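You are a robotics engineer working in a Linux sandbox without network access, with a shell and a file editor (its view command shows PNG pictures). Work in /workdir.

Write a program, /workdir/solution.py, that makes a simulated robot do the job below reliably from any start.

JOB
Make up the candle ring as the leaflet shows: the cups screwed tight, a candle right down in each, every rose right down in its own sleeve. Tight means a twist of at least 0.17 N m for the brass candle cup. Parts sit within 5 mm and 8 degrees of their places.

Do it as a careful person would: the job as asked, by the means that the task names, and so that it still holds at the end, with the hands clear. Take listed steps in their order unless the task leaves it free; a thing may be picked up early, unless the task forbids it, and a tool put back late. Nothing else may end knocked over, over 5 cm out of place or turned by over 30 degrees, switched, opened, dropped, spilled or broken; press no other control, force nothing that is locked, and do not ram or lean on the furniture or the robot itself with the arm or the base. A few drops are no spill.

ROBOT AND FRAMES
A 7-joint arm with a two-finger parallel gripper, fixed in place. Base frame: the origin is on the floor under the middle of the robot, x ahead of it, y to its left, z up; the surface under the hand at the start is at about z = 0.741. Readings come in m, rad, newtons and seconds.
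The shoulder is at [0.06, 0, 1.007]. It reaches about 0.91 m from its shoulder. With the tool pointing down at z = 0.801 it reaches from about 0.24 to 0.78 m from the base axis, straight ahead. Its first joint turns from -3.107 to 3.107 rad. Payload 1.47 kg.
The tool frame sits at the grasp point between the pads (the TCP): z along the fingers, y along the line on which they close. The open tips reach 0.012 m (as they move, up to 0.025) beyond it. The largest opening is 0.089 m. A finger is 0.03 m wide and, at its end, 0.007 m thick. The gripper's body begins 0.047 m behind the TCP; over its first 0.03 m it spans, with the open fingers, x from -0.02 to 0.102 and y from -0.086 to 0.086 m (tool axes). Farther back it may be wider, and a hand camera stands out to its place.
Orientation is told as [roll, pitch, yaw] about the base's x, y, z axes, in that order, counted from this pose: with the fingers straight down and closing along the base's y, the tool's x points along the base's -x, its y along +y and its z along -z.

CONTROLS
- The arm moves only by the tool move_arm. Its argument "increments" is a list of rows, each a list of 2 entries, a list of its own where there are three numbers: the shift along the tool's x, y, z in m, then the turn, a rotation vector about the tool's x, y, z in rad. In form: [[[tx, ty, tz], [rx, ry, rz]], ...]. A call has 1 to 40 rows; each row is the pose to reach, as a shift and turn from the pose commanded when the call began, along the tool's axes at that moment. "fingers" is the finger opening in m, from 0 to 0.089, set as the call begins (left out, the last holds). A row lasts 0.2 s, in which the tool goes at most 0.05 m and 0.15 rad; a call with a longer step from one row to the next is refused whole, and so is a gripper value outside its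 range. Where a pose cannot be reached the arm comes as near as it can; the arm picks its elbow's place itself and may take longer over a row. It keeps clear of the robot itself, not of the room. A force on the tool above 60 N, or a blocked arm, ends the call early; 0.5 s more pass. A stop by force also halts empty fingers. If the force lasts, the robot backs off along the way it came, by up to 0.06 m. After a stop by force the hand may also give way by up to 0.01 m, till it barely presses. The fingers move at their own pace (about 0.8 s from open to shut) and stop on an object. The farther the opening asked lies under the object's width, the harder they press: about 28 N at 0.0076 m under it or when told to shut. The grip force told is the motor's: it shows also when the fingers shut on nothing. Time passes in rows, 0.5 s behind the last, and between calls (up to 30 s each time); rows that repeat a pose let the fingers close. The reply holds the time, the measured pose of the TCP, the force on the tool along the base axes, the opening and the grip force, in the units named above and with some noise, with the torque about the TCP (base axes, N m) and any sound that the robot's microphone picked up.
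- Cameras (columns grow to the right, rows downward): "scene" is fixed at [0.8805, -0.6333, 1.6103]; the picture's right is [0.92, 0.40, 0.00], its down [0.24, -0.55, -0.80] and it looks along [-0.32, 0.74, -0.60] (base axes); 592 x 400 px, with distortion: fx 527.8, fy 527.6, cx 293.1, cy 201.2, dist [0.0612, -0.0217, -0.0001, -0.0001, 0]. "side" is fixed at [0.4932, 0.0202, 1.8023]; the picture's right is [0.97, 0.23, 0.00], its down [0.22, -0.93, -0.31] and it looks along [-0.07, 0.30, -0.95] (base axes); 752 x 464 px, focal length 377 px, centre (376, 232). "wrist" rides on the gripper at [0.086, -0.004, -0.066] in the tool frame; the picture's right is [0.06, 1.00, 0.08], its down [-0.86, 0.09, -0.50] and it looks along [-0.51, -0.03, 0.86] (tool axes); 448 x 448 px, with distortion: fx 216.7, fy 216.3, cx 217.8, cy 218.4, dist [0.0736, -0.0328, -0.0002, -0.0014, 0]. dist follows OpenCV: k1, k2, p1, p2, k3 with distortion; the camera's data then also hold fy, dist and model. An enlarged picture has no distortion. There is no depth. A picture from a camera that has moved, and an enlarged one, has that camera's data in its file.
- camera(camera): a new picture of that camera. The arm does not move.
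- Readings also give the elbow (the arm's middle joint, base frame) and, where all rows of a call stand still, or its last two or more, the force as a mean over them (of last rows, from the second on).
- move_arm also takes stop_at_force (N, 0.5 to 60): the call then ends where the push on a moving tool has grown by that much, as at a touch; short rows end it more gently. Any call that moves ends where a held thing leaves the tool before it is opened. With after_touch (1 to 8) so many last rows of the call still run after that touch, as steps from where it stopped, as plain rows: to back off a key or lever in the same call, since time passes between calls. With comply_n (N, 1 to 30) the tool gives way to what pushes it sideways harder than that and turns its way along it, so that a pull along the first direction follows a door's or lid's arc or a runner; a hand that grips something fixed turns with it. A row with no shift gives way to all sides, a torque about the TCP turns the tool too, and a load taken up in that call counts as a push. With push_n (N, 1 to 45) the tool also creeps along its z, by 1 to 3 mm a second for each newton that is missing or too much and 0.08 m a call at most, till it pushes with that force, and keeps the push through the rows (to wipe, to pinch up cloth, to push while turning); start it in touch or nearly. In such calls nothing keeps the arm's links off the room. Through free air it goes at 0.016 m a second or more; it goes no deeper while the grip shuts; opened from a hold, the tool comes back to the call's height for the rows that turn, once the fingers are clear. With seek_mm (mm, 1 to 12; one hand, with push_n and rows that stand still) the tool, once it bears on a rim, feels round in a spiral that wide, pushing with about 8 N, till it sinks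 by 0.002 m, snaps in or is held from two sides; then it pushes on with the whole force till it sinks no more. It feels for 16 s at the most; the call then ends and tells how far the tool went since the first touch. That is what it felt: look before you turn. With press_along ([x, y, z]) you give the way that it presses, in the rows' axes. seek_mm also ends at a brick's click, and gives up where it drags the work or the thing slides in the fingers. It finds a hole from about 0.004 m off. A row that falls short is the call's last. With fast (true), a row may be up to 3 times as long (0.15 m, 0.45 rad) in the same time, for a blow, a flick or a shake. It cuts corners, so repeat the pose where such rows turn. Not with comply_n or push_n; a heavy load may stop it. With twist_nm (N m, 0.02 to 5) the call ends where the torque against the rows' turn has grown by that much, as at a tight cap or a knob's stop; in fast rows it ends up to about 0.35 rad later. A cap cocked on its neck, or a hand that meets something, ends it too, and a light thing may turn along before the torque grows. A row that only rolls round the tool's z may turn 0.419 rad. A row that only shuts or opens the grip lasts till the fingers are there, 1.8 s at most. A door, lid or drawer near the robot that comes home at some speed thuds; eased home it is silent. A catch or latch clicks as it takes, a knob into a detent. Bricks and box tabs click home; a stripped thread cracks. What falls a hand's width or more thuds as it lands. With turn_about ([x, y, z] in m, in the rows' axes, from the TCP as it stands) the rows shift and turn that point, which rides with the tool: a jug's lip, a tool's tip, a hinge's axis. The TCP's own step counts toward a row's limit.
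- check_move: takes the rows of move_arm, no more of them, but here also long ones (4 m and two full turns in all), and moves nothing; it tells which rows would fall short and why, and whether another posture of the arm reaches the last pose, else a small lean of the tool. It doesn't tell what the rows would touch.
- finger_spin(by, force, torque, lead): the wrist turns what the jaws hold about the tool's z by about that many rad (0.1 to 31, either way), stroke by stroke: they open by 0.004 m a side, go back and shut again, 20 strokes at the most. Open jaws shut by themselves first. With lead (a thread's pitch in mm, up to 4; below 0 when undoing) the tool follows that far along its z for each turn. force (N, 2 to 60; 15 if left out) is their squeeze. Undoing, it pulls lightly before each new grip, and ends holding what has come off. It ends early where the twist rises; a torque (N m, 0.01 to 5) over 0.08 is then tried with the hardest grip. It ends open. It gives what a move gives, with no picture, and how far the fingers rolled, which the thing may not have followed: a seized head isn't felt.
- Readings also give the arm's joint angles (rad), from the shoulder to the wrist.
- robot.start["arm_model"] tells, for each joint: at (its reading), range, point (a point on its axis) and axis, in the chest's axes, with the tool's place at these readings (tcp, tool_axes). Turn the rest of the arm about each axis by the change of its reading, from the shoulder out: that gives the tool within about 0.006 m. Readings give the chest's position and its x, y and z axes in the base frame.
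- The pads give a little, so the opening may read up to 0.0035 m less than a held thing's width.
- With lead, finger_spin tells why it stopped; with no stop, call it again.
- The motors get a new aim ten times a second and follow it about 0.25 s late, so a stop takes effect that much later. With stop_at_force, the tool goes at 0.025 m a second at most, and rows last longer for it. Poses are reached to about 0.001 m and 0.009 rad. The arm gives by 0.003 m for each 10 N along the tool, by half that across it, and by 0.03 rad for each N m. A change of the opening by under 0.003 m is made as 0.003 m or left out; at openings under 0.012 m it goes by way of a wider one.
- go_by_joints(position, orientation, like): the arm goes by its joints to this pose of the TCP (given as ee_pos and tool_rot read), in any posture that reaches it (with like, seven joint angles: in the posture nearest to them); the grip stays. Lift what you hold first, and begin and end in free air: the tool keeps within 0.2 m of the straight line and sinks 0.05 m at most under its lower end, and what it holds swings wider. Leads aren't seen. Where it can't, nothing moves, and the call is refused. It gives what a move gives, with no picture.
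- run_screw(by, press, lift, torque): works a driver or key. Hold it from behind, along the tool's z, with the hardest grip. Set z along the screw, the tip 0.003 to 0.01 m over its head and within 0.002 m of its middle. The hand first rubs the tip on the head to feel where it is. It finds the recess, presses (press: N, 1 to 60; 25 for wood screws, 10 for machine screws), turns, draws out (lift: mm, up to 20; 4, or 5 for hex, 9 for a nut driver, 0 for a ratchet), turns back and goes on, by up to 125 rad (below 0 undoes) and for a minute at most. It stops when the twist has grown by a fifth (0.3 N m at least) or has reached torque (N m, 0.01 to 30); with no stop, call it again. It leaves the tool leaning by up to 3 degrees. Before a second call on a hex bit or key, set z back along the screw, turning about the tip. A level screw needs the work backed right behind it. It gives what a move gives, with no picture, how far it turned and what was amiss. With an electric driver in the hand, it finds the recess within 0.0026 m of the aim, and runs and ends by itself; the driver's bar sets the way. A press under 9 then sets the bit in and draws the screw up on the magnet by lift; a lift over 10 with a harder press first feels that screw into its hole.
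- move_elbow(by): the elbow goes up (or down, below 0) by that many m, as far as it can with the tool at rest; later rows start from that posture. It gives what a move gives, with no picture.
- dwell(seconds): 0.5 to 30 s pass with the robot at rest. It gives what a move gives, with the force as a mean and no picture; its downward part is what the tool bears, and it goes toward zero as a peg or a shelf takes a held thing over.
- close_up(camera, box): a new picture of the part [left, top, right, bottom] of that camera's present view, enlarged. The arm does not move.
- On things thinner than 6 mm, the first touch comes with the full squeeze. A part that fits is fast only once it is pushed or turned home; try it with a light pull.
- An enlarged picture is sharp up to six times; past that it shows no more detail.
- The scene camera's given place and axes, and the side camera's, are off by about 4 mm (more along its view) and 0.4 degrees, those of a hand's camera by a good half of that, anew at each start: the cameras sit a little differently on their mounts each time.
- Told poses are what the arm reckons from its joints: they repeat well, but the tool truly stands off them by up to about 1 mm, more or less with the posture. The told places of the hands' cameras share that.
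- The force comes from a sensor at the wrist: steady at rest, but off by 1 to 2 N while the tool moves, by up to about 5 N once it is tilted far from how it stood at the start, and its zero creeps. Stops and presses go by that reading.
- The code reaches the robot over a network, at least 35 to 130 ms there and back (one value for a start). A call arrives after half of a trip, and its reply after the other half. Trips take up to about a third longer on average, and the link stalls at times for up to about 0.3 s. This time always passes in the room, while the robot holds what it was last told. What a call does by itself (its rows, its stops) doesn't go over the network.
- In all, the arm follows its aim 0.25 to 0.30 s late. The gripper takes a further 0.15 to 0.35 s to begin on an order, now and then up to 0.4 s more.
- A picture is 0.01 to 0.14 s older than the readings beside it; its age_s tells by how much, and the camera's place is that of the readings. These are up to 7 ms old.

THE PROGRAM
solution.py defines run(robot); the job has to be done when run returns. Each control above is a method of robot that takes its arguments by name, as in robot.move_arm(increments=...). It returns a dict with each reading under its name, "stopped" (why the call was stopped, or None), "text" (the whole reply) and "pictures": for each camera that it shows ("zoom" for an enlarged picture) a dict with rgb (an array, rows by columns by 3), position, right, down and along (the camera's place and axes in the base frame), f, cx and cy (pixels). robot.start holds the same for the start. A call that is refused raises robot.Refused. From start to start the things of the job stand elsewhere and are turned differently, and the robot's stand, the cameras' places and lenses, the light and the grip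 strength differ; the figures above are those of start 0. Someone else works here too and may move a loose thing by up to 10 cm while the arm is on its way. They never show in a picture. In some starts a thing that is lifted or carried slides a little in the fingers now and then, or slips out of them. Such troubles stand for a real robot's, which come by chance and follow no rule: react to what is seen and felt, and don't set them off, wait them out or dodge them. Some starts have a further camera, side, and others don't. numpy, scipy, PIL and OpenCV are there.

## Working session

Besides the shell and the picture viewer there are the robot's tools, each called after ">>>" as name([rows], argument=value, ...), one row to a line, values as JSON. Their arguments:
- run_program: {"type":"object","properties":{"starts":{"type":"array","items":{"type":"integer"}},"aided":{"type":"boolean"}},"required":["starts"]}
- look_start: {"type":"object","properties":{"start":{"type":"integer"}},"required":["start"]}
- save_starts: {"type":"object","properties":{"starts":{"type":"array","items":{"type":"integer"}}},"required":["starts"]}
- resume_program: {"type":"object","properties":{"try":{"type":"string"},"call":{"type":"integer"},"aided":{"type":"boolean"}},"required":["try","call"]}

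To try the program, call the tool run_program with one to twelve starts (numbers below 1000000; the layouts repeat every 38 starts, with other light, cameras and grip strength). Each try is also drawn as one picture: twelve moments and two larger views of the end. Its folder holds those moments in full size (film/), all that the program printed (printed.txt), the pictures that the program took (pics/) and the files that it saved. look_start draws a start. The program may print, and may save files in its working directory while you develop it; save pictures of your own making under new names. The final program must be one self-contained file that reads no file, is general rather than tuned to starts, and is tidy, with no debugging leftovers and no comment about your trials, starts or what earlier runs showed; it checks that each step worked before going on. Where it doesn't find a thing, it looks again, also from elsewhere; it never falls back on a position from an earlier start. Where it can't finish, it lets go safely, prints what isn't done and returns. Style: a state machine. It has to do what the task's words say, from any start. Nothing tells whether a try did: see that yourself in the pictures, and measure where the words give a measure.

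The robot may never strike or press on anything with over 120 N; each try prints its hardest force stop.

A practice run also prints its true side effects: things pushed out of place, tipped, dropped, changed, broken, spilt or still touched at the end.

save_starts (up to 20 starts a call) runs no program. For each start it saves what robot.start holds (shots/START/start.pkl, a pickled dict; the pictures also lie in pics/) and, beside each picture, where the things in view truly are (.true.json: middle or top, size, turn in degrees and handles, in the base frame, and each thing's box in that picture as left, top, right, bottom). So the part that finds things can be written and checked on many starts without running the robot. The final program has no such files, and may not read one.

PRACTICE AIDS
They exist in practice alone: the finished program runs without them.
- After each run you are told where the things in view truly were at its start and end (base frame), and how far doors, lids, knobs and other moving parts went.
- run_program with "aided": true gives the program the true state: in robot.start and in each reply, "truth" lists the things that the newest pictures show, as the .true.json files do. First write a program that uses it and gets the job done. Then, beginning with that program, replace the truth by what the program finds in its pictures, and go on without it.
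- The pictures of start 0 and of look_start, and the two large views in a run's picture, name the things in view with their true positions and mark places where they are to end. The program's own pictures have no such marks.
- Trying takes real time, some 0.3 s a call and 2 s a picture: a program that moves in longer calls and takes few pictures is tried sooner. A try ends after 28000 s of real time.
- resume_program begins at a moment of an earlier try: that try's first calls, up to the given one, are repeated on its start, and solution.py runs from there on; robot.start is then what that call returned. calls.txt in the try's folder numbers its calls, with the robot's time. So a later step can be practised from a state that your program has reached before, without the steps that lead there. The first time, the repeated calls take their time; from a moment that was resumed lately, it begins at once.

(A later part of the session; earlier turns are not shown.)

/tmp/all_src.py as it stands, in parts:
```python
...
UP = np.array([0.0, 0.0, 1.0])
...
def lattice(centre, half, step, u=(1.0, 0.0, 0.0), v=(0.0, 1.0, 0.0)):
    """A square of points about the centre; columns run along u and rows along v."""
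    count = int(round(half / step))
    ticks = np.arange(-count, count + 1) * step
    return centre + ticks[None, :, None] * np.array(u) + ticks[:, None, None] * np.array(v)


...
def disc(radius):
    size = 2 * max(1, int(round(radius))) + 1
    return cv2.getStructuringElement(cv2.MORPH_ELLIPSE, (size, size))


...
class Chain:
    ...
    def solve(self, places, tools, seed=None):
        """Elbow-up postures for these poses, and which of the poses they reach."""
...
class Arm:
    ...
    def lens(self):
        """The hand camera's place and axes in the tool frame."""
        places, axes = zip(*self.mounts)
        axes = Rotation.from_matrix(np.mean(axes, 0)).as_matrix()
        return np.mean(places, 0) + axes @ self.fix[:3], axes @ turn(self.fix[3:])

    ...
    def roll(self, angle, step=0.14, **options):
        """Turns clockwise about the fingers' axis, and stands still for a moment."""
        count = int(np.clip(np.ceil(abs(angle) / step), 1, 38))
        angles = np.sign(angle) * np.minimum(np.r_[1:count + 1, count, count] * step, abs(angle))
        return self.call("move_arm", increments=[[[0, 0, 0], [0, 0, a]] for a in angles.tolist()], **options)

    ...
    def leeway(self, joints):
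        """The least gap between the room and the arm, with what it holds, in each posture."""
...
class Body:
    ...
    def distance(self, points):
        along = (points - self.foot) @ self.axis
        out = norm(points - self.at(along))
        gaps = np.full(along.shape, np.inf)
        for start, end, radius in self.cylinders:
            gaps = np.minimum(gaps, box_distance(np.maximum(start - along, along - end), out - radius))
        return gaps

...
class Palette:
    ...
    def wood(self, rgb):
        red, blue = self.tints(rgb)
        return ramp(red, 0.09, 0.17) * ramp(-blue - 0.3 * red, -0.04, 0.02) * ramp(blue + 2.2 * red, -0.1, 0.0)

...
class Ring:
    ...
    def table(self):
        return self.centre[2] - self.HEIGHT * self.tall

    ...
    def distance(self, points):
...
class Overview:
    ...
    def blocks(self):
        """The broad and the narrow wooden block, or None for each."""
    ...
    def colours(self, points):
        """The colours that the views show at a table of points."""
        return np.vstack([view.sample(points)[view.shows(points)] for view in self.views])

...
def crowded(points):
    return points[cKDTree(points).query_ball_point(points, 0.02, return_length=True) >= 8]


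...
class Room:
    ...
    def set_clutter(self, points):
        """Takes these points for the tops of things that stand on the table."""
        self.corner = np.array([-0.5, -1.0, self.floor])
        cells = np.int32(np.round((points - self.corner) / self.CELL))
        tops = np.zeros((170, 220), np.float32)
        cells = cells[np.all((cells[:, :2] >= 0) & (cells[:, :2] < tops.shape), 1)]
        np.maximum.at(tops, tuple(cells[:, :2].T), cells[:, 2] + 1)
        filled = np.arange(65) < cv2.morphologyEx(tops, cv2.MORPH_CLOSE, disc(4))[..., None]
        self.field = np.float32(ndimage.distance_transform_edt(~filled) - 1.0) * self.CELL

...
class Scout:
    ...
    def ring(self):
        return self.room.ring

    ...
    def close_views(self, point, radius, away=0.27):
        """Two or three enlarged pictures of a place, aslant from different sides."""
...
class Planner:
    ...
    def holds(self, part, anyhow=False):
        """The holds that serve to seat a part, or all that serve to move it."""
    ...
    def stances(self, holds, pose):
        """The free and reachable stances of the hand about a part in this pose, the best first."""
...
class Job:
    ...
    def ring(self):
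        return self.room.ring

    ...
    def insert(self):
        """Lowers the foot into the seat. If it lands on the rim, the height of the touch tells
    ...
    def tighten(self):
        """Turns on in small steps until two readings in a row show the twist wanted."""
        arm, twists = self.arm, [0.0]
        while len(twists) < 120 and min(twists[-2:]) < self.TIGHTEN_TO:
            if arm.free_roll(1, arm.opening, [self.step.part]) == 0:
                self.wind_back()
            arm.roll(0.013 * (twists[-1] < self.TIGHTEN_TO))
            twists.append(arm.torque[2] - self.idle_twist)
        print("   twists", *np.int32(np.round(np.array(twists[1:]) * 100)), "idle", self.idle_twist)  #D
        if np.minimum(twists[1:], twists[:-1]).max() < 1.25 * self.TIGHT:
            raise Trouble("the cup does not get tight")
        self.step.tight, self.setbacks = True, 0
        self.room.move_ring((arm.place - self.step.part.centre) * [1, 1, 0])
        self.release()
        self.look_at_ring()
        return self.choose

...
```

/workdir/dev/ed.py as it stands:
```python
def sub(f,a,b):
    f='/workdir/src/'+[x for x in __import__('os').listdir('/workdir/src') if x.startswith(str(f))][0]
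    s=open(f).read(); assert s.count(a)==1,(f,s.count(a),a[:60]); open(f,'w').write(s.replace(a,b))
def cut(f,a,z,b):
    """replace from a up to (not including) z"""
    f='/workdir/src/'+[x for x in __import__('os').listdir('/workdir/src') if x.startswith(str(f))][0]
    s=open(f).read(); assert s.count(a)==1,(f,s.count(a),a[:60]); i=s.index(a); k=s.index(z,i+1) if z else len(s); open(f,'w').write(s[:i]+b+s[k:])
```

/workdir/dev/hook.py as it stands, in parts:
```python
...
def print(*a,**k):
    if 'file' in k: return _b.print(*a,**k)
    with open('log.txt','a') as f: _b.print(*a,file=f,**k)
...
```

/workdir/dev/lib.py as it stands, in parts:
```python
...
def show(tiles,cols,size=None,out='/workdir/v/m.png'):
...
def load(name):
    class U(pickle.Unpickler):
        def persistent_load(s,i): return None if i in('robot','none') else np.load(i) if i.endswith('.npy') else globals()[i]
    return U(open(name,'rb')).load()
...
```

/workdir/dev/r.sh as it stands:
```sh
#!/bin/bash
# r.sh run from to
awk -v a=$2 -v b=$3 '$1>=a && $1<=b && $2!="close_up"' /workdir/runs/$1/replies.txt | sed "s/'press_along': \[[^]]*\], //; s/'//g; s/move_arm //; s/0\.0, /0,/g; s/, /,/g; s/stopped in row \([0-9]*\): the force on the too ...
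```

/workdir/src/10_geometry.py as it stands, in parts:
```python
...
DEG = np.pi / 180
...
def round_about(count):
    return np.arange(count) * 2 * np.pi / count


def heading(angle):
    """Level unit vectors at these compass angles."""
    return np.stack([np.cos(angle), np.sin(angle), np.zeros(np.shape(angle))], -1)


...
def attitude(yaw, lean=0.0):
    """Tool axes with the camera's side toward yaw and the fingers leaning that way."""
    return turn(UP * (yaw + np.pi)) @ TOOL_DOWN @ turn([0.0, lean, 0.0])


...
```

View /workdir/v/m.png

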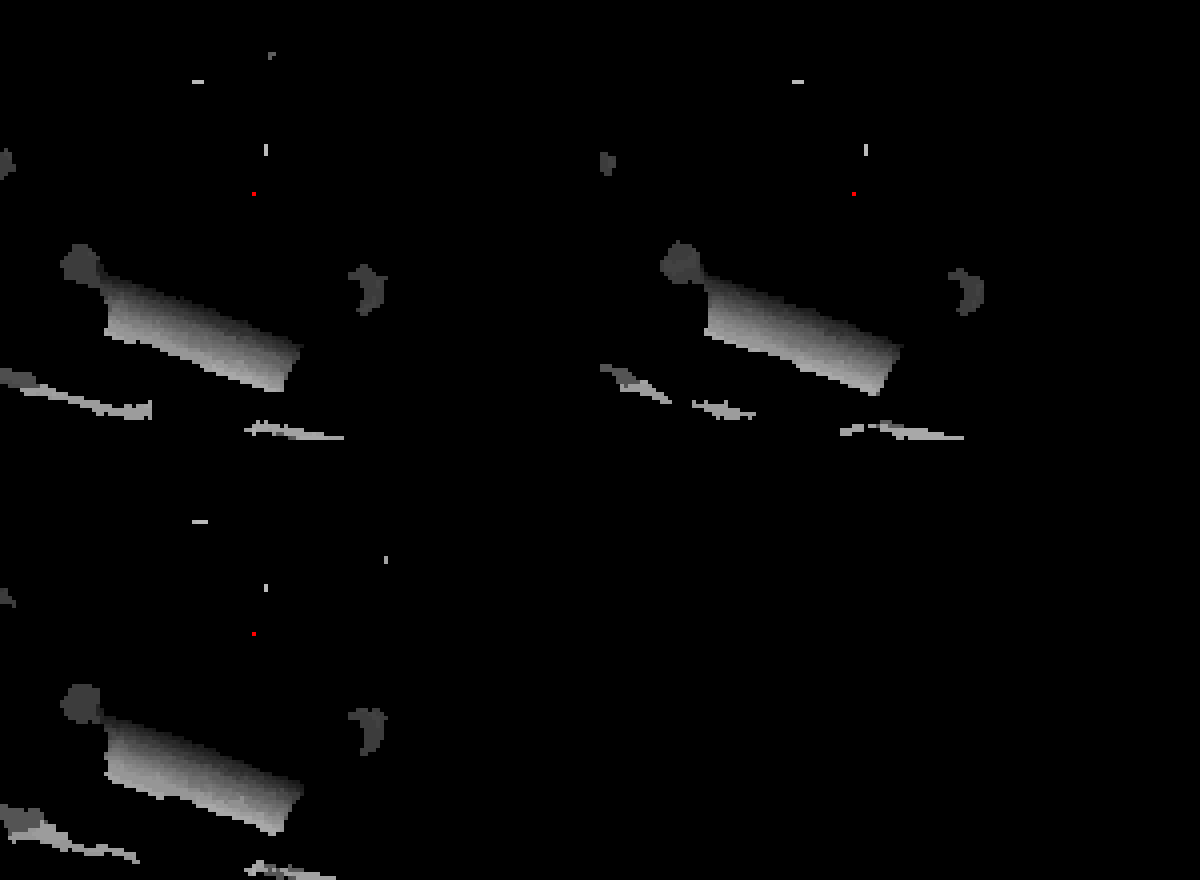

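View /workdir/runs/031_start50/film.png

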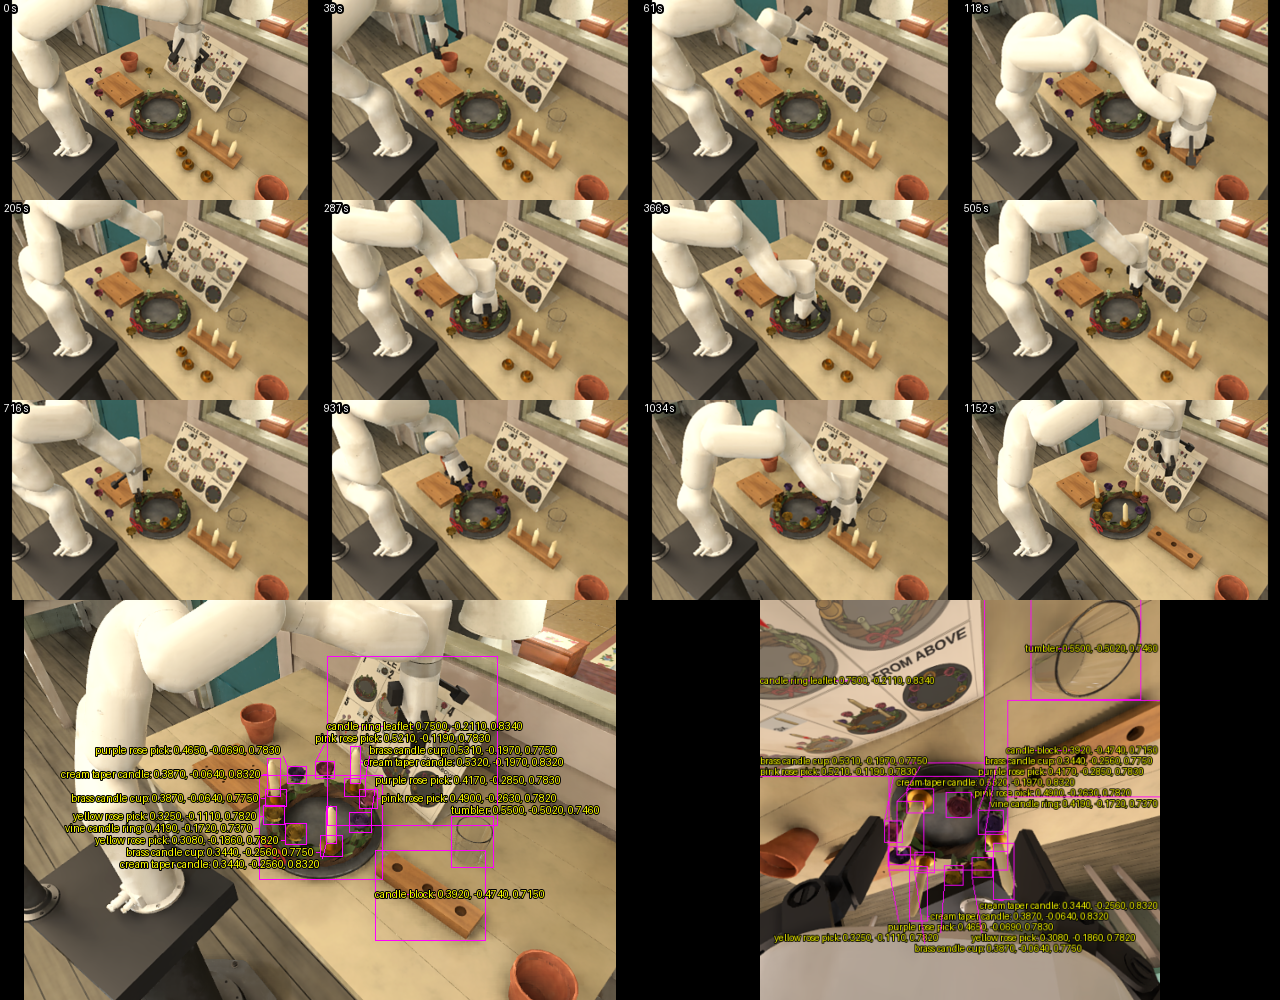

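```bash
cd /workdir && cat src/70_scout.py; ls runs/031_start50/w | head -20; cat dev/hook.py
```

```text
# ---------------------------------------------------------------- looking about

class Scout:
    """Carries the hand camera about and keeps the room up to date."""

    # rows of distance, side, lean of the hand and slant of the line of sight
    RING_LOOKS = [(0.22, 140, 0, 20), (0.4, 110, 0, 15), (0.27, 90, -20, 35), (0.22, 70, 40, -10),
                  (0.42, 40, 40, -15), (0.21, 0, 0, 20), (0.29, 0, 50, -25), (0.42, -40, 40, -15),
                  (0.22, -70, 40, -10), (0.27, -90, -20, 35), (0.4, -110, 0, 15), (0.22, -140, 0, 20)]

    def __init__(self, arm):
        self.arm, self.room = arm, arm.room
        self.shoulder = arm.chain.shoulder
        self.level = arm.place[2] - 0.28
        self.palette = self.overview = self.cloud = None
        self.tidy_views = []  # the table with every candle still in its block
        self.dice = np.random.default_rng(0)

    @property
    def ring(self):
        return self.room.ring

    def outward(self, point):
        return bearing(point - self.shoulder)

    def go_to_look(self, eye, yaw, lean):
        """Brings the camera to about this place, and tells whether the arm could get there."""
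        options = list(itertools.product((0.0, -0.05, 0.05, -0.1), (0.0, 0.25, -0.25)))
        eyes = [eye + shift * heading(self.outward(eye)) for shift, _ in options]
        tools = [attitude(yaw, lean + more) for _, more in options]
        return self.arm.aim(eyes, tools, np.abs(options) @ [30, 4]) is not None

    def look_from(self, eye, yaw, lean, target=None, radius=None):
        return self.arm.picture(target, radius) if self.go_to_look(eye, yaw, lean) else None

    def rough_ring(self, centre):
        """The ring, as two pictures from either side of this place show it."""
        sightings = []
        for yaw in self.outward(centre) + np.array([-1.3, 1.3, 0.0]):
            view = self.look_from(centre + 0.1 * heading(yaw) + 0.38 * UP, yaw, 15 * DEG)
            for middle, radius in find_wreaths(view, self.level)[:1] if view else ():
                self.palette = Palette(table_colour(view, middle))
                view = self.arm.picture(middle, 1.7 * radius)
                ring = find_ring(view, self.palette, middle, radius)
                sightings += [(view, ring)] if ring else []
            if len(sightings) == 2:
                (view, ring), (_, other) = sightings
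                centre, misses = crossing(*zip(*((v.eye, unit(r.centre - v.eye)) for v, r in sightings)))
                if misses.max() < 0.008 and abs(wrap(ring.bow - other.bow)) < 0.1:
                    return Ring(centre, ring.radius * view.depth(centre) / view.depth(ring.centre), ring.bow)
                sightings.pop(0)
        return None

    def search_ring(self):
        for reach, yaw in itertools.product((0.48, 0.56), (0.4, -0.1, 0.85, -0.6, 1.3, -1.1)):
            view = self.look_from(at_height(self.shoulder + reach * heading(yaw), self.level + 0.46), yaw, 30 * DEG)
            for centre, _ in find_wreaths(view, self.level) if view else ():
                self.room.ring = self.rough_ring(centre)
                if self.ring is not None:
                    return
        raise Trouble("the ring is nowhere to be seen")

    def measure_ring(self):
        """Looks at the ring from all round, near and far, which also shows how the camera truly sits."""
        ring, views = self.ring, []
        self.room.floor = ring.centre[2] + 0.09
        for away, *angles in self.RING_LOOKS:
            side, lean, slant = np.array(angles) * DEG
            yaw = self.outward(ring.centre) + side
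            eye = ring.centre + away * (np.sin(slant) * heading(yaw) + np.cos(slant) * UP)
            views.append(self.look_from(eye, yaw, lean, ring.centre, 1.35 * ring.radius))
        views = list(filter(None, views))
        self.arm.fix = calibrate(views, self.palette, ring)
        measure_height(views, ring)
        self.level = ring.table

    def sweep(self):
        """Pictures of the whole table, from well above it."""
        ring, views = self.ring, []
        self.arm.fingers(WIDE_OPEN)
        reach = max(norm((ring.centre - self.shoulder)[:2]), 0.46)
        for out, span, lean in ((-0.07, -1.05, 5), (0.01, 0.95, 40), (0.09, -0.8, 55)):
            for yaw in self.outward(ring.centre) + np.linspace(-1, 1, 7) * span * (0.46 / reach) ** 0.7:
                eye = at_height(self.shoulder + (reach + out) * heading(yaw), ring.table + 0.43)
                views.append(self.look_from(eye, yaw, lean * DEG))
        views = list(filter(None, views))
        if len(views) < 10:
            raise Trouble("too little of the table could be looked at")
        return views

    def close_views(self, point, radius, away=0.27):
        """Two or three enlarged pictures of a place, aslant from different sides."""
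        options = np.array(list(itertools.product(round_about(24), np.array([52, 40]) * DEG, np.array([-20, 0]) * DEG)))
        yaws, slants, leans = options.T
        rays = heading(yaws) * np.sin(slants)[:, None] + np.outer(np.cos(slants), UP)
        tools = np.array([attitude(yaw, lean) for yaw, lean in zip(yaws, leans)])
        below = at_height(point, max(point[2] - 0.04, self.ring.table + 0.01))
        sight = self.room.distance(below + np.linspace(0.04, 0.22, 10)[:, None, None] * rays)
        costs = ramp(sight, 0.03, 0.0).sum(0) - 3 * slants + self.dice.uniform(0, 0.3, len(yaws))
        views = []
        while len(views) < 3 and np.isfinite(costs).any():
            left = np.flatnonzero(np.isfinite(costs))
            chosen = self.arm.aim(point + away * rays[left], tools[left], costs[left])
            if chosen is None:
                break
            views.append(self.arm.picture(point, radius))
            apart = np.abs(wrap(yaws - yaws[left[chosen]]))
            costs = np.where(apart < 50 * DEG, np.inf, costs + (apart > 140 * DEG))
        return views

    def inspect(self, guesses):
        """The first of these guesses at one thing that a close look bears out, or None."""
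        views = self.close_views(guesses[0].centre, guesses[0].SPAN * self.ring.tall)
        for view in views:
            self.cloud = self.cloud[~seen_through(view, self.palette, self.cloud)]
        return next((part for part in guesses if len(views) > 1 and part.measure(views) > part.PLAIN), None)

    def hints(self, missing, known):
        """Yields lists of guesses at the things that the overview shows, while parts are missing."""
        room, ring, palette, overview = self.room, self.ring, self.palette, self.overview
        broad, narrow = overview.blocks()
        room.blocks = [block for block in (broad, narrow) if block]
        if broad:
            red, blue = palette.tints(overview.colours(lattice(broad.centre + broad.half[2] * UP, 0.03, 0.005)))
            palette.wood_yellow = np.median(-blue - 1.3 * red)
        hints = [[candle] for candle in (overview.candles_in(narrow) if narrow else ())]
        if len(hints) == len(Ring.STUDS) and not self.tidy_views:
            self.tidy_views = overview.views
        for colour in COLOURS:
            for point in overview.blobs(getattr(palette, colour)):
                hints.append([Cup("cup", ring, palette, point)] * (colour == "yellow")
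                             + [Rose(f"{colour} rose", ring, palette, point)])
        room.set_clutter(np.vstack([self.cloud] + [part.at(part.cylinders[-1, 1]) for part, *_ in hints]))
        yield from hints
        yield from ([part] for part in known if isinstance(part, Candle))
        earlier = [] if self.tidy_views is overview.views else self.tidy_views
        scores = overview.stray_candles(earlier) if "candle" in missing else {}
        for candle in scores:
            scores[candle] -= 0.5 * norm((candle.centre - self.arm.last_held)[:2])
        for _ in range(min(len(scores), 6 + len(missing))):
            best = max(scores, key=lambda candle: scores[candle] - any(
                part.distance(candle.centre) < 0.01 for part in room.parts))
            del scores[best]
            yield [best]

    def survey(self):
        """Maps the table, and follows the ring if that has been moved."""
        room, ring = self.room, self.ring
        self.overview = Overview(self.sweep(), ring, self.palette)
        motion = self.overview.ring_motion([part for part in room.parts if part.seated])
        print("   ring motion", motion)  #D
        if motion is not None and norm(motion[0]) + ring.radius * abs(motion[1]) > 0.006:
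            room.move_ring(*motion)
        room.floor, self.cloud = ring.table, point_cloud(self.overview.views, ring.table)
        room.set_clutter(self.cloud)

    def read_leaflet(self):
        """The parts' names in the order of the leaflet's steps, and the rose for each sleeve."""
        leaflet = Leaflet(self.overview.views, self.cloud, self.ring)
        views = []
        for places in (leaflet.ICONS[:2], leaflet.ICONS[2:3], leaflet.ICONS[3:], [(0.0, 0.0)]):
            targets = leaflet.at(places)
            ray = turn(UP * self.dice.uniform(-0.3, 0.3)) @ unit(leaflet.normal + 0.7 * UP)
            eye = targets.mean(0) + 0.32 * ray
            if not self.go_to_look(eye, bearing(-ray), 55 * DEG):
                raise Trouble("the leaflet cannot be looked at")
            views += [self.arm.picture(target, 0.05) for target in targets]
        return leaflet.order(views[:-1]), leaflet.sleeves(views[-1])

    def find_parts(self, wanted):
        """Finds the loose parts of the wanted names; all else on the table counts as clutter."""
        room, missing = self.room, list(wanted)
        known = [part for part in room.parts if not part.seated]
        room.parts = [part for part in room.parts if part.seated]
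        for guesses in self.hints(missing, known):
            names, centre = [part.name for part in guesses], guesses[0].centre
            if not set(names) & set(missing) or any(norm(part.centre - centre) < 0.02 for part in room.parts):
                continue
            same = [part for part in known if part.name in names and norm(part.centre - centre) < 0.015]
            part = same[0] if same else self.inspect(guesses)
            if part and part.name in missing and all(other.distance(part.centre) > 0 for other in room.parts):
                missing.remove(part.name)
                room.parts.append(part)
        room.field = None
        room.set_clutter(crowded(self.cloud[room.distance(self.cloud) > 0.018]))
        room.tabletop += [thing.centre for thing in room.parts + room.blocks] + list(self.ring.seat(Ring.SLEEVES))
        room.spots = list(self.overview.bare_spots(np.array(room.tabletop)))

    def follow_ring(self, views, seat):
        """Corrects the ring's pose by what close views show of its seats; tells whether that was enough."""
        ring, sightings = self.ring, []
        for view, angle in itertools.product(views, np.append(Ring.SLEEVES, Ring.STUDS)):
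            point = ring.seat(angle)
            marks = [part for part in self.room.parts if part.seated and norm((part.centre - point)[:2]) < 0.01]
            if angle in Ring.STUDS:
                marks = [part for part in marks if isinstance(part, Cup)]
                marks.append(Stud("stud", ring, self.palette, ring.seat(angle, Stud.REST + Stud.CENTRE)))
            if not view.shows(lattice(point, 0.005, 0.005)).all() or marks and isinstance(marks[0], Rose):
                continue
            spot = marks[0].spot(view) if marks else spot_sleeve(view, self.palette, point, ring.wide, 0.01)
            if spot is not None:
                sightings.append((angle, marks[0].centre if marks else point, spot, unit(spot - view.eye)))
        if len(sightings) < 2:
            return False
        angles, old, new, rays = map(np.array, zip(*sightings))
        doubts = 0.0002 + 0.006 * norm(ring.seat(angles) - ring.seat(seat))
        drift = [0.0, 0.0, ring.table - self.level, 0.0]

        def residuals(numbers):
            moved = ring.centre + numbers[:3] + (old - ring.centre) @ turn(UP * numbers[3]).T
            misses = np.cross(moved - new, rays) / doubts[:, None]
            return np.append(np.arcsinh(misses), (numbers + drift) / [0.004, 0.004, 0.0006 * len(views), 0.03])

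        numbers = least_squares(residuals, np.zeros(4), x_scale=0.01).x
        print("   ring", np.int32(angles / DEG + .5), (numbers[:3] * 1000).round(1), round(numbers[3] / DEG, 2), "res", np.abs(residuals(numbers)[:-4]).max().round(1))  #D
        self.room.move_ring(numbers[:3], numbers[3])
        return True
0085_blocks_.pkl
0092_measure_candle.pkl
0098_measure_candle.pkl
0104_measure_candle.pkl
0111_measure_cup.pkl
0117_measure_cup.pkl
0123_measure_cup.pkl
0130_measure_cup.pkl
0130_measure_yellowrose.pkl
0135_measure_cup.pkl
0135_measure_yellowrose.pkl
0142_measure_pinkrose.pkl
0148_measure_pinkrose.pkl
0154_measure_purplerose.pkl
0161_measure_purplerose.pkl
0167_shows_in_cup.pkl
0172_measure_in_hand_cup.pkl
0177_follow_ring_.pkl
0179_measure_in_hand_cup.pkl
0190_follow_ring_.pkl

import pickle as _pk, os as _os, builtins as _b, traceback as _tb, time as _time, sys as _sys, glob as _glob
def print(*a,**k):
    if 'file' in k: return _b.print(*a,**k)
    with open('log.txt','a') as f: _b.print(*a,file=f,**k)
np.set_printoptions(precision=4,suppress=True,linewidth=170,legacy='1.25')
class _P(_pk.Pickler):
    def persistent_id(s,o):
        if isinstance(o,Spy): return 'robot'
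        if isinstance(o,type) and globals().get(o.__name__) is o and o.__module__==Job.__module__: return o.__name__
        if isinstance(o,Overview) and not s.full: return 'none'
        if isinstance(o,np.ndarray) and o.size>2e6:
            n=_os.path.abspath('big%d.npy'%int(abs(float(o.sum()))*100))
            if not _os.path.exists(n): np.save(n,o)
            return n
def _dump(o,name,full=False):
    with open(name,'wb') as f: p=_P(f); p.full=full; p.dump(o)
def _load(name,robot=None):
    class U(_pk.Unpickler):
        def persistent_load(s,i): return robot if i=='robot' else None if i=='none' else np.load(i) if i.endswith('.npy') else globals()[i]
    return U(open(name,'rb')).load()
def _watch(cls,name,spy,say=None):
    f=getattr(cls,name)
    def g(self,*a,**k):
        _dump((self,a,k),'w/%04d_%s_%s.pkl'%(spy._n,name,getattr(self,'name','').replace(' ','')),True)
        r=f(self,*a,**k)
        if say: say(self,r)
        return r
    setattr(cls,name,g)
class _traced:
    def __init__(s,f): s.f=f; s.__name__=f.__name__
    def __eq__(s,o): return s.f==o
    def __call__(s):
        try: return s.f()
        except SENSELESS: print(_tb.format_exc()); raise
def run(robot):
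    spy=Spy(robot); _os.makedirs('w',exist_ok=True); _os.makedirs('st',exist_ok=True); t0=_time.time()
    for c in (Cup,Rose,Candle):
        _watch(c,'measure',spy,lambda s,r: (r>s.PLAIN or s.name!='cup') and print('   seen',spy._n,s.name,round(r,2),s.centre,s.axis.round(2)))
        _watch(c,'measure_in_hand',spy); _watch(c,"shows_in",spy,lambda s,r: r or print("   NOT SHOWN",spy._n,s.name))
    _watch(Rose,'beside',spy); _watch(Overview,'blocks',spy); _watch(Scout,'follow_ring',spy)
    try:
        if _os.path.exists('/workdir/dev/resume.txt'):
            name=open('/workdir/dev/resume.txt').read().split()[0]; job=_load(name,spy)
            n,st=_os.path.basename(name)[:-4].split('_',1); spy._n=int(n); state=getattr(job,st)
            if not hasattr(job.arm,'camera'): job.arm.camera=_pk.load(open('/workdir/shots/%s/start.pkl'%name.split('start')[-1].split('/')[0],'rb'))['pictures']['wrist']
            for p in job.room.parts+([job.arm.load.part] if job.arm.load else []):
                q=type(p)(p.name,p.ring,p.palette,p.centre); p.cylinders,p.rims,p.cones=q.cylinders,q.rims,q.cones
        else: job=Job(spy); state=job.find_ring
        while state is not None:
            if state.__name__ in('pick','survey','recover','nudge','reach_cup','review'): _dump(job,'st/%04d_%s.pkl'%(spy._n,state.__name__))
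            if state.__name__ in('pick','survey','finish','recover','lay_down','review','nudge','give_up'): print('[%d %s %.0fs]'%(spy._n,state.__name__,_time.time()-t0),job.step,*(['slant %.0f cost %.2f'%(job.stances[0].hold.slant/DEG,job.stances[0].cost)] if state.__name__=='pick' else []))
            state=job.enter(_traced(state))
    except Exception: print(_tb.format_exc()); _b.print('CRASH')
```

```bash
cd /workdir && cat > /tmp/v12.py <<'E'
import sys; sys.path.insert(0,'/workdir/dev')
from lib import *
T=[]
for r in sorted(glob.glob('runs/031*')+glob.glob('runs/027*')+glob.glob('runs/026*')):
    f=sorted(glob.glob(r+'/st/*pick*'))
    if not f: continue
    J=load(f[0]); room=J.room
    top=(room.field<0).sum(2)
    im=np.uint8(np.clip(top*6,0,255)); im=np.dstack([im]*3)
    c=np.int32((room.ring.centre-room.corner)/0.01); cv2.circle(im,(int(c[1]),int(c[0])),13,(0,120,0),1)
    lab,n=ndimage.label(cv2.dilate(np.uint8(top>0),disc(2)))
    L=[]
    for k in range(1,n+1):
        m=(lab==k)&(top>0)
        if m.sum()<25: L.append((int(m.sum()),int(top[m].max()),tuple((np.argwhere(m).mean(0)*0.01+room.corner[:2]).round(2))))
    print(r,L)
    T.append(cv2.resize(im[30:160,20:200],None,fx=2,fy=2,interpolation=0))
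show(T[:16],4)
E
python /tmp/v12.py
```

```text
runs/031_start38 [(5, 4, (-0.03, 0.01)), (7, 21, (0.06, 0.02)), (6, 20, (0.79, 0.89)), (7, 6, (1.13, -0.33)), (3, 7, (1.19, -0.25))]
runs/031_start40 [(5, 5, (-0.03, 0.01)), (10, 20, (0.17, 1.14)), (3, 23, (0.52, 0.83)), (5, 22, (0.81, 0.75)), (4, 21, (0.94, 0.6))]
runs/031_start41 [(5, 12, (-0.1, 0.41)), (10, 25, (0.06, -0.02)), (3, 30, (0.11, -0.21)), (4, 11, (1.04, 0.64))]
runs/031_start42 [(17, 8, (0.11, -0.89)), (3, 22, (0.2, 0.51)), (7, 31, (0.97, 0.53)), (14, 15, (1.0, 0.69)), (5, 7, (1.01, 0.79)), (2, 28, (1.19, -0.02))]
runs/031_start43 [(5, 13, (-0.27, 0.24)), (7, 11, (-0.02, 0.01)), (3, 6, (0.2, 1.13)), (2, 32, (0.73, 0.36)), (6, 19, (0.73, 0.87)), (21, 19, (0.84, 0.82)), (5, 12, (0.81, 0.23))]
runs/031_start44 [(9, 17, (0.06, 0.0)), (4, 25, (0.6, 0.89)), (5, 21, (0.86, 0.69))]
runs/031_start46 [(19, 12, (0.61, -0.41)), (5, 10, (0.93, 0.99)), (2, 26, (1.03, 0.36)), (9, 21, (1.09, 0.32)), (7, 14, (1.14, -0.73))]
runs/031_start48 [(7, 8, (0.1, 0.02)), (2, 5, (0.12, -1.0)), (10, 6, (0.78, -0.98)), (16, 27, (0.9, 0.54)), (4, 7, (0.9, 0.64)), (3, 27, (0.96, -0.42))]
runs/031_start49 [(4, 26, (-0.09, 0.3)), (14, 12, (-0.02, 0.02)), (6, 6, (0.88, -0.55))]
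runs/031_start50 [(3, 16, (0.03, -0.03)), (3, 31, (0.1, -0.21)), (3, 31, (0.27, -0.04)), (7, 14, (0.77, -0.95))]
```

View /workdir/v/m.png

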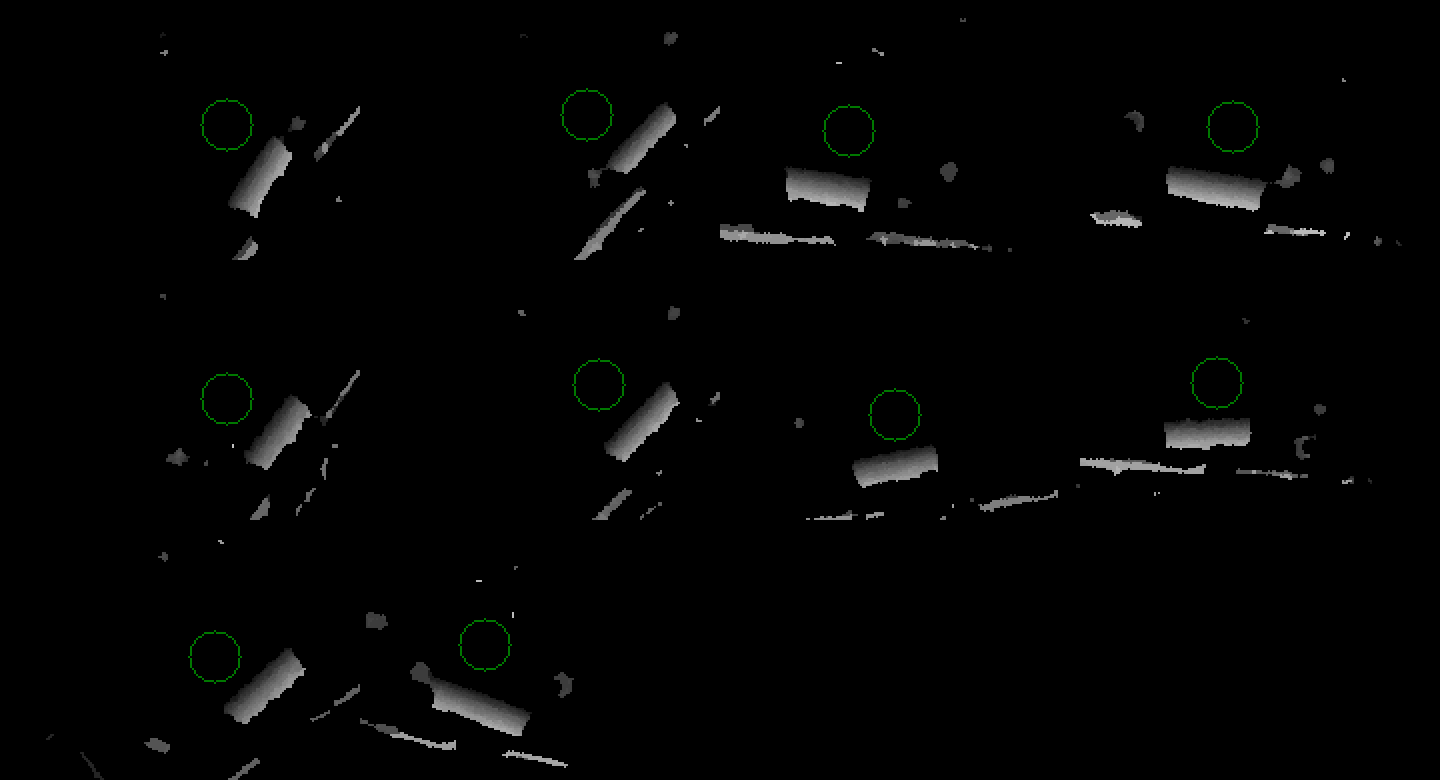

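```bash
cd /workdir && grep -n "def disc" -A4 src/*.py; grep -n "def band_mean" -A8 src/*.py; python - <<'E'
import sys; sys.path.insert(0,'dev')
from ed import *
sub('60','''        """Takes these points for the tops of things that stand on the table."""''','''        """Takes these points for the tops of things that stand on the table, lone specks in mid-air aside."""''')
sub('60','''        filled = np.arange(65)''','''        tops[(tops * self.CELL > 0.18) & (cv2.filter2D(np.float32(tops > 0), -1, np.float32(disc(5))) < 6.5)] = 0
        filled = np.arange(65)''')
E
grep seen runs/031_start43/log.txt | head -30; cat > /tmp/v13.py <<'E'
import sys; sys.path.insert(0,'/workdir/dev')
from lib import *
T=[]
for f in sorted(glob.glob('runs/031*/w/*blocks*')):
    if int(f.split('/')[-1][:4])>130: continue
    O=load(f)[0]; ring=O.ring
    b,n=O.blocks()
    holes = n.centre + np.outer([-0.0705, 0.0, 0.0705], n.axes[:, 0]) * ring.wide
    print(f,[O.palette.wood(O.colours(lattice(hole + 0.036 * ring.tall * UP, 0.004, 0.002))).mean().round(2) for hole in holes],holes[:,:2].round(3).tolist())
E
python /tmp/v13.py; grep -m3 -i candle runs/031_start43/truth.txt | cut -c1-900
```

```text
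src/10_geometry.py:121:def disc(radius):
src/10_geometry.py-122-    size = 2 * max(1, int(round(radius))) + 1
src/10_geometry.py-123-    return cv2.getStructuringElement(cv2.MORPH_ELLIPSE, (size, size))
src/10_geometry.py-124-
src/10_geometry.py-125-
src/10_geometry.py:126:def band_mean(image, inner, outer):
src/10_geometry.py-127-    """The mean over a ring-shaped band about each pixel."""
src/10_geometry.py-128-    reach = int(np.ceil(outer))
src/10_geometry.py-129-    radius = np.hypot(*np.mgrid[-reach:reach + 1, -reach:reach + 1])
src/10_geometry.py-130-    kernel = ((radius >= inner) & (radius <= outer)).astype(np.float32)
src/10_geometry.py-131-    return cv2.filter2D(np.float32(image), -1, kernel / kernel.sum())
src/10_geometry.py-132-
src/10_geometry.py-133-
src/10_geometry.py-134-def peaks(score, apart, least, count):
   seen 99 candle 0.99 [0.7557 0.2623 0.7444] [0. 0. 1.]
   seen 107 candle 0.98 [0.7011 0.3007 0.7445] [0.01 0.   1.  ]
   seen 113 cup 0.97 [0.653  0.214  0.6917] [0. 0. 1.]
   seen 119 cup 0.97 [0.6008 0.1521 0.6919] [0.01 0.   1.  ]
   seen 125 cup 0.98 [0.6298 0.0658 0.692 ] [ 0.01 -0.    1.  ]
   seen 132 yellow rose 1.0 [0.1317 0.4373 0.7192] [0.01 0.01 1.  ]
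   seen 138 yellow rose 1.0 [0.0778 0.5636 0.7184] [-0. -0.  1.]
   seen 144 pink rose 1.0 [0.189  0.4022 0.719 ] [0.   0.01 1.  ]
   seen 150 pink rose 1.0 [0.2282 0.3544 0.7193] [0.01 0.01 1.  ]
   seen 156 purple rose 0.56 [0.2429 0.5863 0.7194] [0.   0.02 1.  ]
   seen 162 purple rose 1.0 [0.3378 0.6302 0.7185] [-0.01  0.02  1.  ]
   seen 171 candle 0.0 [0.659  0.4925 0.6948] [-0.8   0.6  -0.09]
   seen 176 candle 0.0 [ 0.1112 -0.0069  0.7459] [0.19 0.93 0.3 ]
   seen 181 candle 0.0 [0.4871 0.6506 0.718 ] [-0.37 -0.34 -0.87]
   seen 186 candle 0.0 [0.0522 0.0477 0.7422] [0.93 0.16 0.34]
   seen 191 candle 0.0 [0.5634 0.593  0.7106] [-0.11  0.01 -0.99]
   seen 705 candle 0.96 [0.8114 0.2245 0.7442] [0. 0. 1.]
runs/031_start38/w/0083_blocks_.pkl [0.0, 0.0, 0.0] [[0.644, 0.123], [0.59, 0.166], [0.536, 0.21]]
runs/031_start40/w/0084_blocks_.pkl [0.0, 0.0, 0.0] [[0.672, 0.155], [0.617, 0.205], [0.563, 0.254]]
runs/031_start41/w/0084_blocks_.pkl [0.0, 0.0, 0.0] [[0.428, -0.508], [0.455, -0.443], [0.482, -0.377]]
runs/031_start42/w/0083_blocks_.pkl [0.0, 0.0, 0.0] [[0.524, -0.37], [0.507, -0.297], [0.489, -0.224]]
runs/031_start43/w/0089_blocks_.pkl [0.0, 0.0, 0.0] [[0.813, 0.224], [0.757, 0.262], [0.702, 0.3]]
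runs/031_start44/w/0084_blocks_.pkl [0.0, 0.0, 0.0] [[0.697, 0.181], [0.677, 0.255], [0.657, 0.329]]
runs/031_start46/w/0084_blocks_.pkl [0.01, 0.01, 0.01] [[0.685, -0.253], [0.677, -0.181], [0.67, -0.11]]
runs/031_start48/w/0088_blocks_.pkl [0.0, 0.0, 0.0] [[0.439, -0.439], [0.434, -0.374], [0.429, -0.309]]
runs/031_start49/w/0091_blocks_.pkl [0.0, 0.0, 0.0] [[0.75, -0.012], [0.723, 0.055], [0.695, 0.122]]
runs/031_start50/w/0085_blocks_.pkl [0.0, 0.0, 0.0] [[0.382, -0.555], [0.394, -0.475], [0.407, -0.395]]
1 vine candle ring [0.491 0.334 0.707] [0.251, 0.254, 0.063] None
1 cream taper candle [0.703 0.301 0.735] [0.018, 0.018, 0.103] None
1 cream taper candle [0.758 0.263 0.735] [0.018, 0.018, 0.103] None
```

```bash
cd /workdir && bash dev/r.sh 031_start43 88 100 | cut -c1-200; ls runs/031_start43/w | head -5; sed -n 86,102p runs/031_start43/calls.txt | cut -c1-200
```

```text
88 go_by_joints {} 111.8 [0.5985,0.3678,0.8855] [-0.002,0.963,-2.51] [-0.1,0.2,0.4] [-0.04,0.03,-0.03] 0.0888 0.1
90 go_by_joints {} 119.4 [0.5992,0.3668,1.0158] [-0.007,0.964,-2.513] [0.0,0.2,0.4] [-0.03,0.03,-0.03] 0.0888 0.1
91 go_by_joints {} 124.0 [0.7197,0.1649,1.0164] [-0.003,-0.349,0.527] [-0.1,0.3,0.4] [-0.04,0.0,-0.02] 0.0888 0.1
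92 go_by_joints {} 125.2 [0.7195,0.1652,0.8758] [0.0,-0.349,0.525] [0.3,0.4,0.1] [-0.04,0.05,-0.01] 0.0888 0.1
94 go_by_joints {} 126.6 [0.6828,0.1812,0.8766] [-0.004,-0.352,0.785] [-0.3,0.3,0.4] [-0.04,-0.01,-0.02] 0.0888 0.1
96 go_by_joints {} 127.8 [0.6828,0.1807,0.9759] [-0.004,-0.351,0.784] [0.3,0.2,0.6] [-0.04,0.05,0.0] 0.0888 0.0
97 go_by_joints {} 133.9 [0.6493,0.2861,0.9761] [-0.002,-0.349,-0.26] [0.0,0.3,0.2] [-0.03,0.01,-0.02] 0.0888 0.1
98 go_by_joints {} 134.9 [0.6499,0.2859,0.8764] [-0.002,-0.349,-0.262] [-0.4,-0.1,0.3] [0.02,-0.03,0.01] 0.0888 0.0
100 go_by_joints {} 136.7 [0.5742,0.2948,0.8433] [0.002,-0.002,-0.004] [-0.2,0.1,0.4] [-0.01,-0.03,-0.02] 0.0888 0.1
0089_blocks_.pkl
0099_measure_candle.pkl
0107_measure_candle.pkl
0113_measure_cup.pkl
0119_measure_cup.pkl
86 107.0 s close_up
87 109.1 s go_by_joints
88 111.8 s go_by_joints
89 111.9 s close_up
90 119.4 s go_by_joints
91 124.0 s go_by_joints
92 125.2 s go_by_joints
93 125.3 s close_up
94 126.6 s go_by_joints
95 126.6 s close_up
96 127.8 s go_by_joints
97 133.9 s go_by_joints
98 134.9 s go_by_joints
99 135.0 s close_up
100 136.7 s go_by_joints
101 136.9 s close_up
102 143.4 s go_by_joints
```

```bash
cd /workdir && python - <<'E'
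import sys; sys.path.insert(0,'dev')
from ed import *
sub('70','''        views = self.close_views(guesses[0].centre, guesses[0].SPAN * self.ring.tall)
''','''        for away in (0.27, 0.36):
            views = self.close_views(guesses[0].centre, guesses[0].SPAN * self.ring.tall, away)
            if len(views) > 1:
                break
''')
sub('70','def close_views(self, point, radius, away=0.27):','def close_views(self, point, radius, away):')
sub('90','len(twists) < 120 and','len(twists) < 160 and')
sub('90','arm.roll(0.013 * (','arm.roll(0.009 * (')
E
grep -n "close_views" src/*; cat > /tmp/v14.py <<'E'
import sys; sys.path.insert(0,'/workdir/dev')
from lib import *
J=load(sorted(glob.glob('runs/031_start43/st/*pick*'))[0]); arm=J.arm
point=np.array([0.8114,0.2245,0.7442])
options = np.array(list(itertools.product(round_about(24), np.array([52, 40]) * DEG, np.array([-20, 0]) * DEG)))
yaws, slants, leans = options.T
rays = heading(yaws) * np.sin(slants)[:, None] + np.outer(np.cos(slants), UP)
tools = np.array([attitude(yaw, lean) for yaw, lean in zip(yaws, leans)])
for away in (0.27,0.36):
    po,re=arm.chain.solve(point+away*rays-tools@arm.lens[0],tools)
    print(away,sorted(set((yaws[re]/DEG).round())),sorted(set((yaws[re&(arm.leeway(po)>0.025)]/DEG).round())))
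J=load('runs/031_start50/st/0346_reach_cup.pkl'); room=J.room; c=J.scout.cloud
a=(room.field<0).any(2).sum(); room.field=None; room.set_clutter(crowded(c[room.distance(c)>0.018])); print(a,(room.field<0).any(2).sum())
cup=J.step.part; P=J.planner; print(len(P.stances([h for h in P.holds(cup) if h.slant==0],cup)))
E
python /tmp/v14.py; cat src/10_geometry.py | head -60
```

```text
src/70_scout.py:93:    def close_views(self, point, radius, away):
src/70_scout.py:116:            views = self.close_views(guesses[0].centre, guesses[0].SPAN * self.ring.tall, away)
src/90_job.py:138:        views = self.scout.close_views(ring.centre + 0.04 * UP, 1.5 * ring.radius, 0.36)
0.27 [135.0, 150.0, 165.0, 180.0, 210.0, 225.0, 240.0, 255.0] [180.0, 210.0, 225.0, 240.0, 255.0]
0.36 [135.0, 150.0, 165.0, 180.0, 210.0, 225.0, 240.0, 255.0] [150.0, 165.0, 180.0, 210.0, 225.0, 240.0, 255.0]
1348 1355
207
"""Makes up the candle ring as its leaflet shows: cups, roses, candles.

The job is a state machine (class Job). The ring, the parts, the leaflet and whatever
else stands about are found with the hand camera, heights are checked by touch, and
every step is checked by force and by sight before the next one begins.
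Lengths are in metres and angles in radians.
"""
import copy
import itertools
from collections import namedtuple

import cv2
import numpy as np
from scipy import ndimage
from scipy.optimize import least_squares
from scipy.spatial import Delaunay, QhullError, cKDTree
from scipy.spatial.transform import Rotation

DEG = np.pi / 180
UP = np.array([0.0, 0.0, 1.0])
TOOL_DOWN = np.diag([-1.0, 1.0, -1.0])
WIDE_OPEN = 0.089
HOVER = 0.06
COLOURS = ("yellow", "pink", "purple")
LEVERS = np.array([0.5, 0.5, 0.3, 0.4, 0.2, 0.2, 0.08])  # hand travel per radian of each joint


class Trouble(Exception):
    """A step did not work out; the message says what was seen or felt."""


class Refusal(Trouble):
    """The robot turned a call down, and nothing moved."""


SENSELESS = (ValueError, IndexError, QhullError, cv2.error)  # raised where pictures show too little to reckon with


# ---------------------------------------------------------------- geometry

def norm(vector):
    return np.linalg.norm(vector, axis=-1)


def unit(vector):
    vector = np.asarray(vector, float)
    return vector / np.maximum(norm(vector)[..., None], 1e-12)


def turn(vector):
    return Rotation.from_rotvec(vector).as_matrix()


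def turn_vector(matrix):
    return Rotation.from_matrix(matrix).as_rotvec()


def wrap(angle):
    return (angle + np.pi) % (2 * np.pi) - np.pi
```

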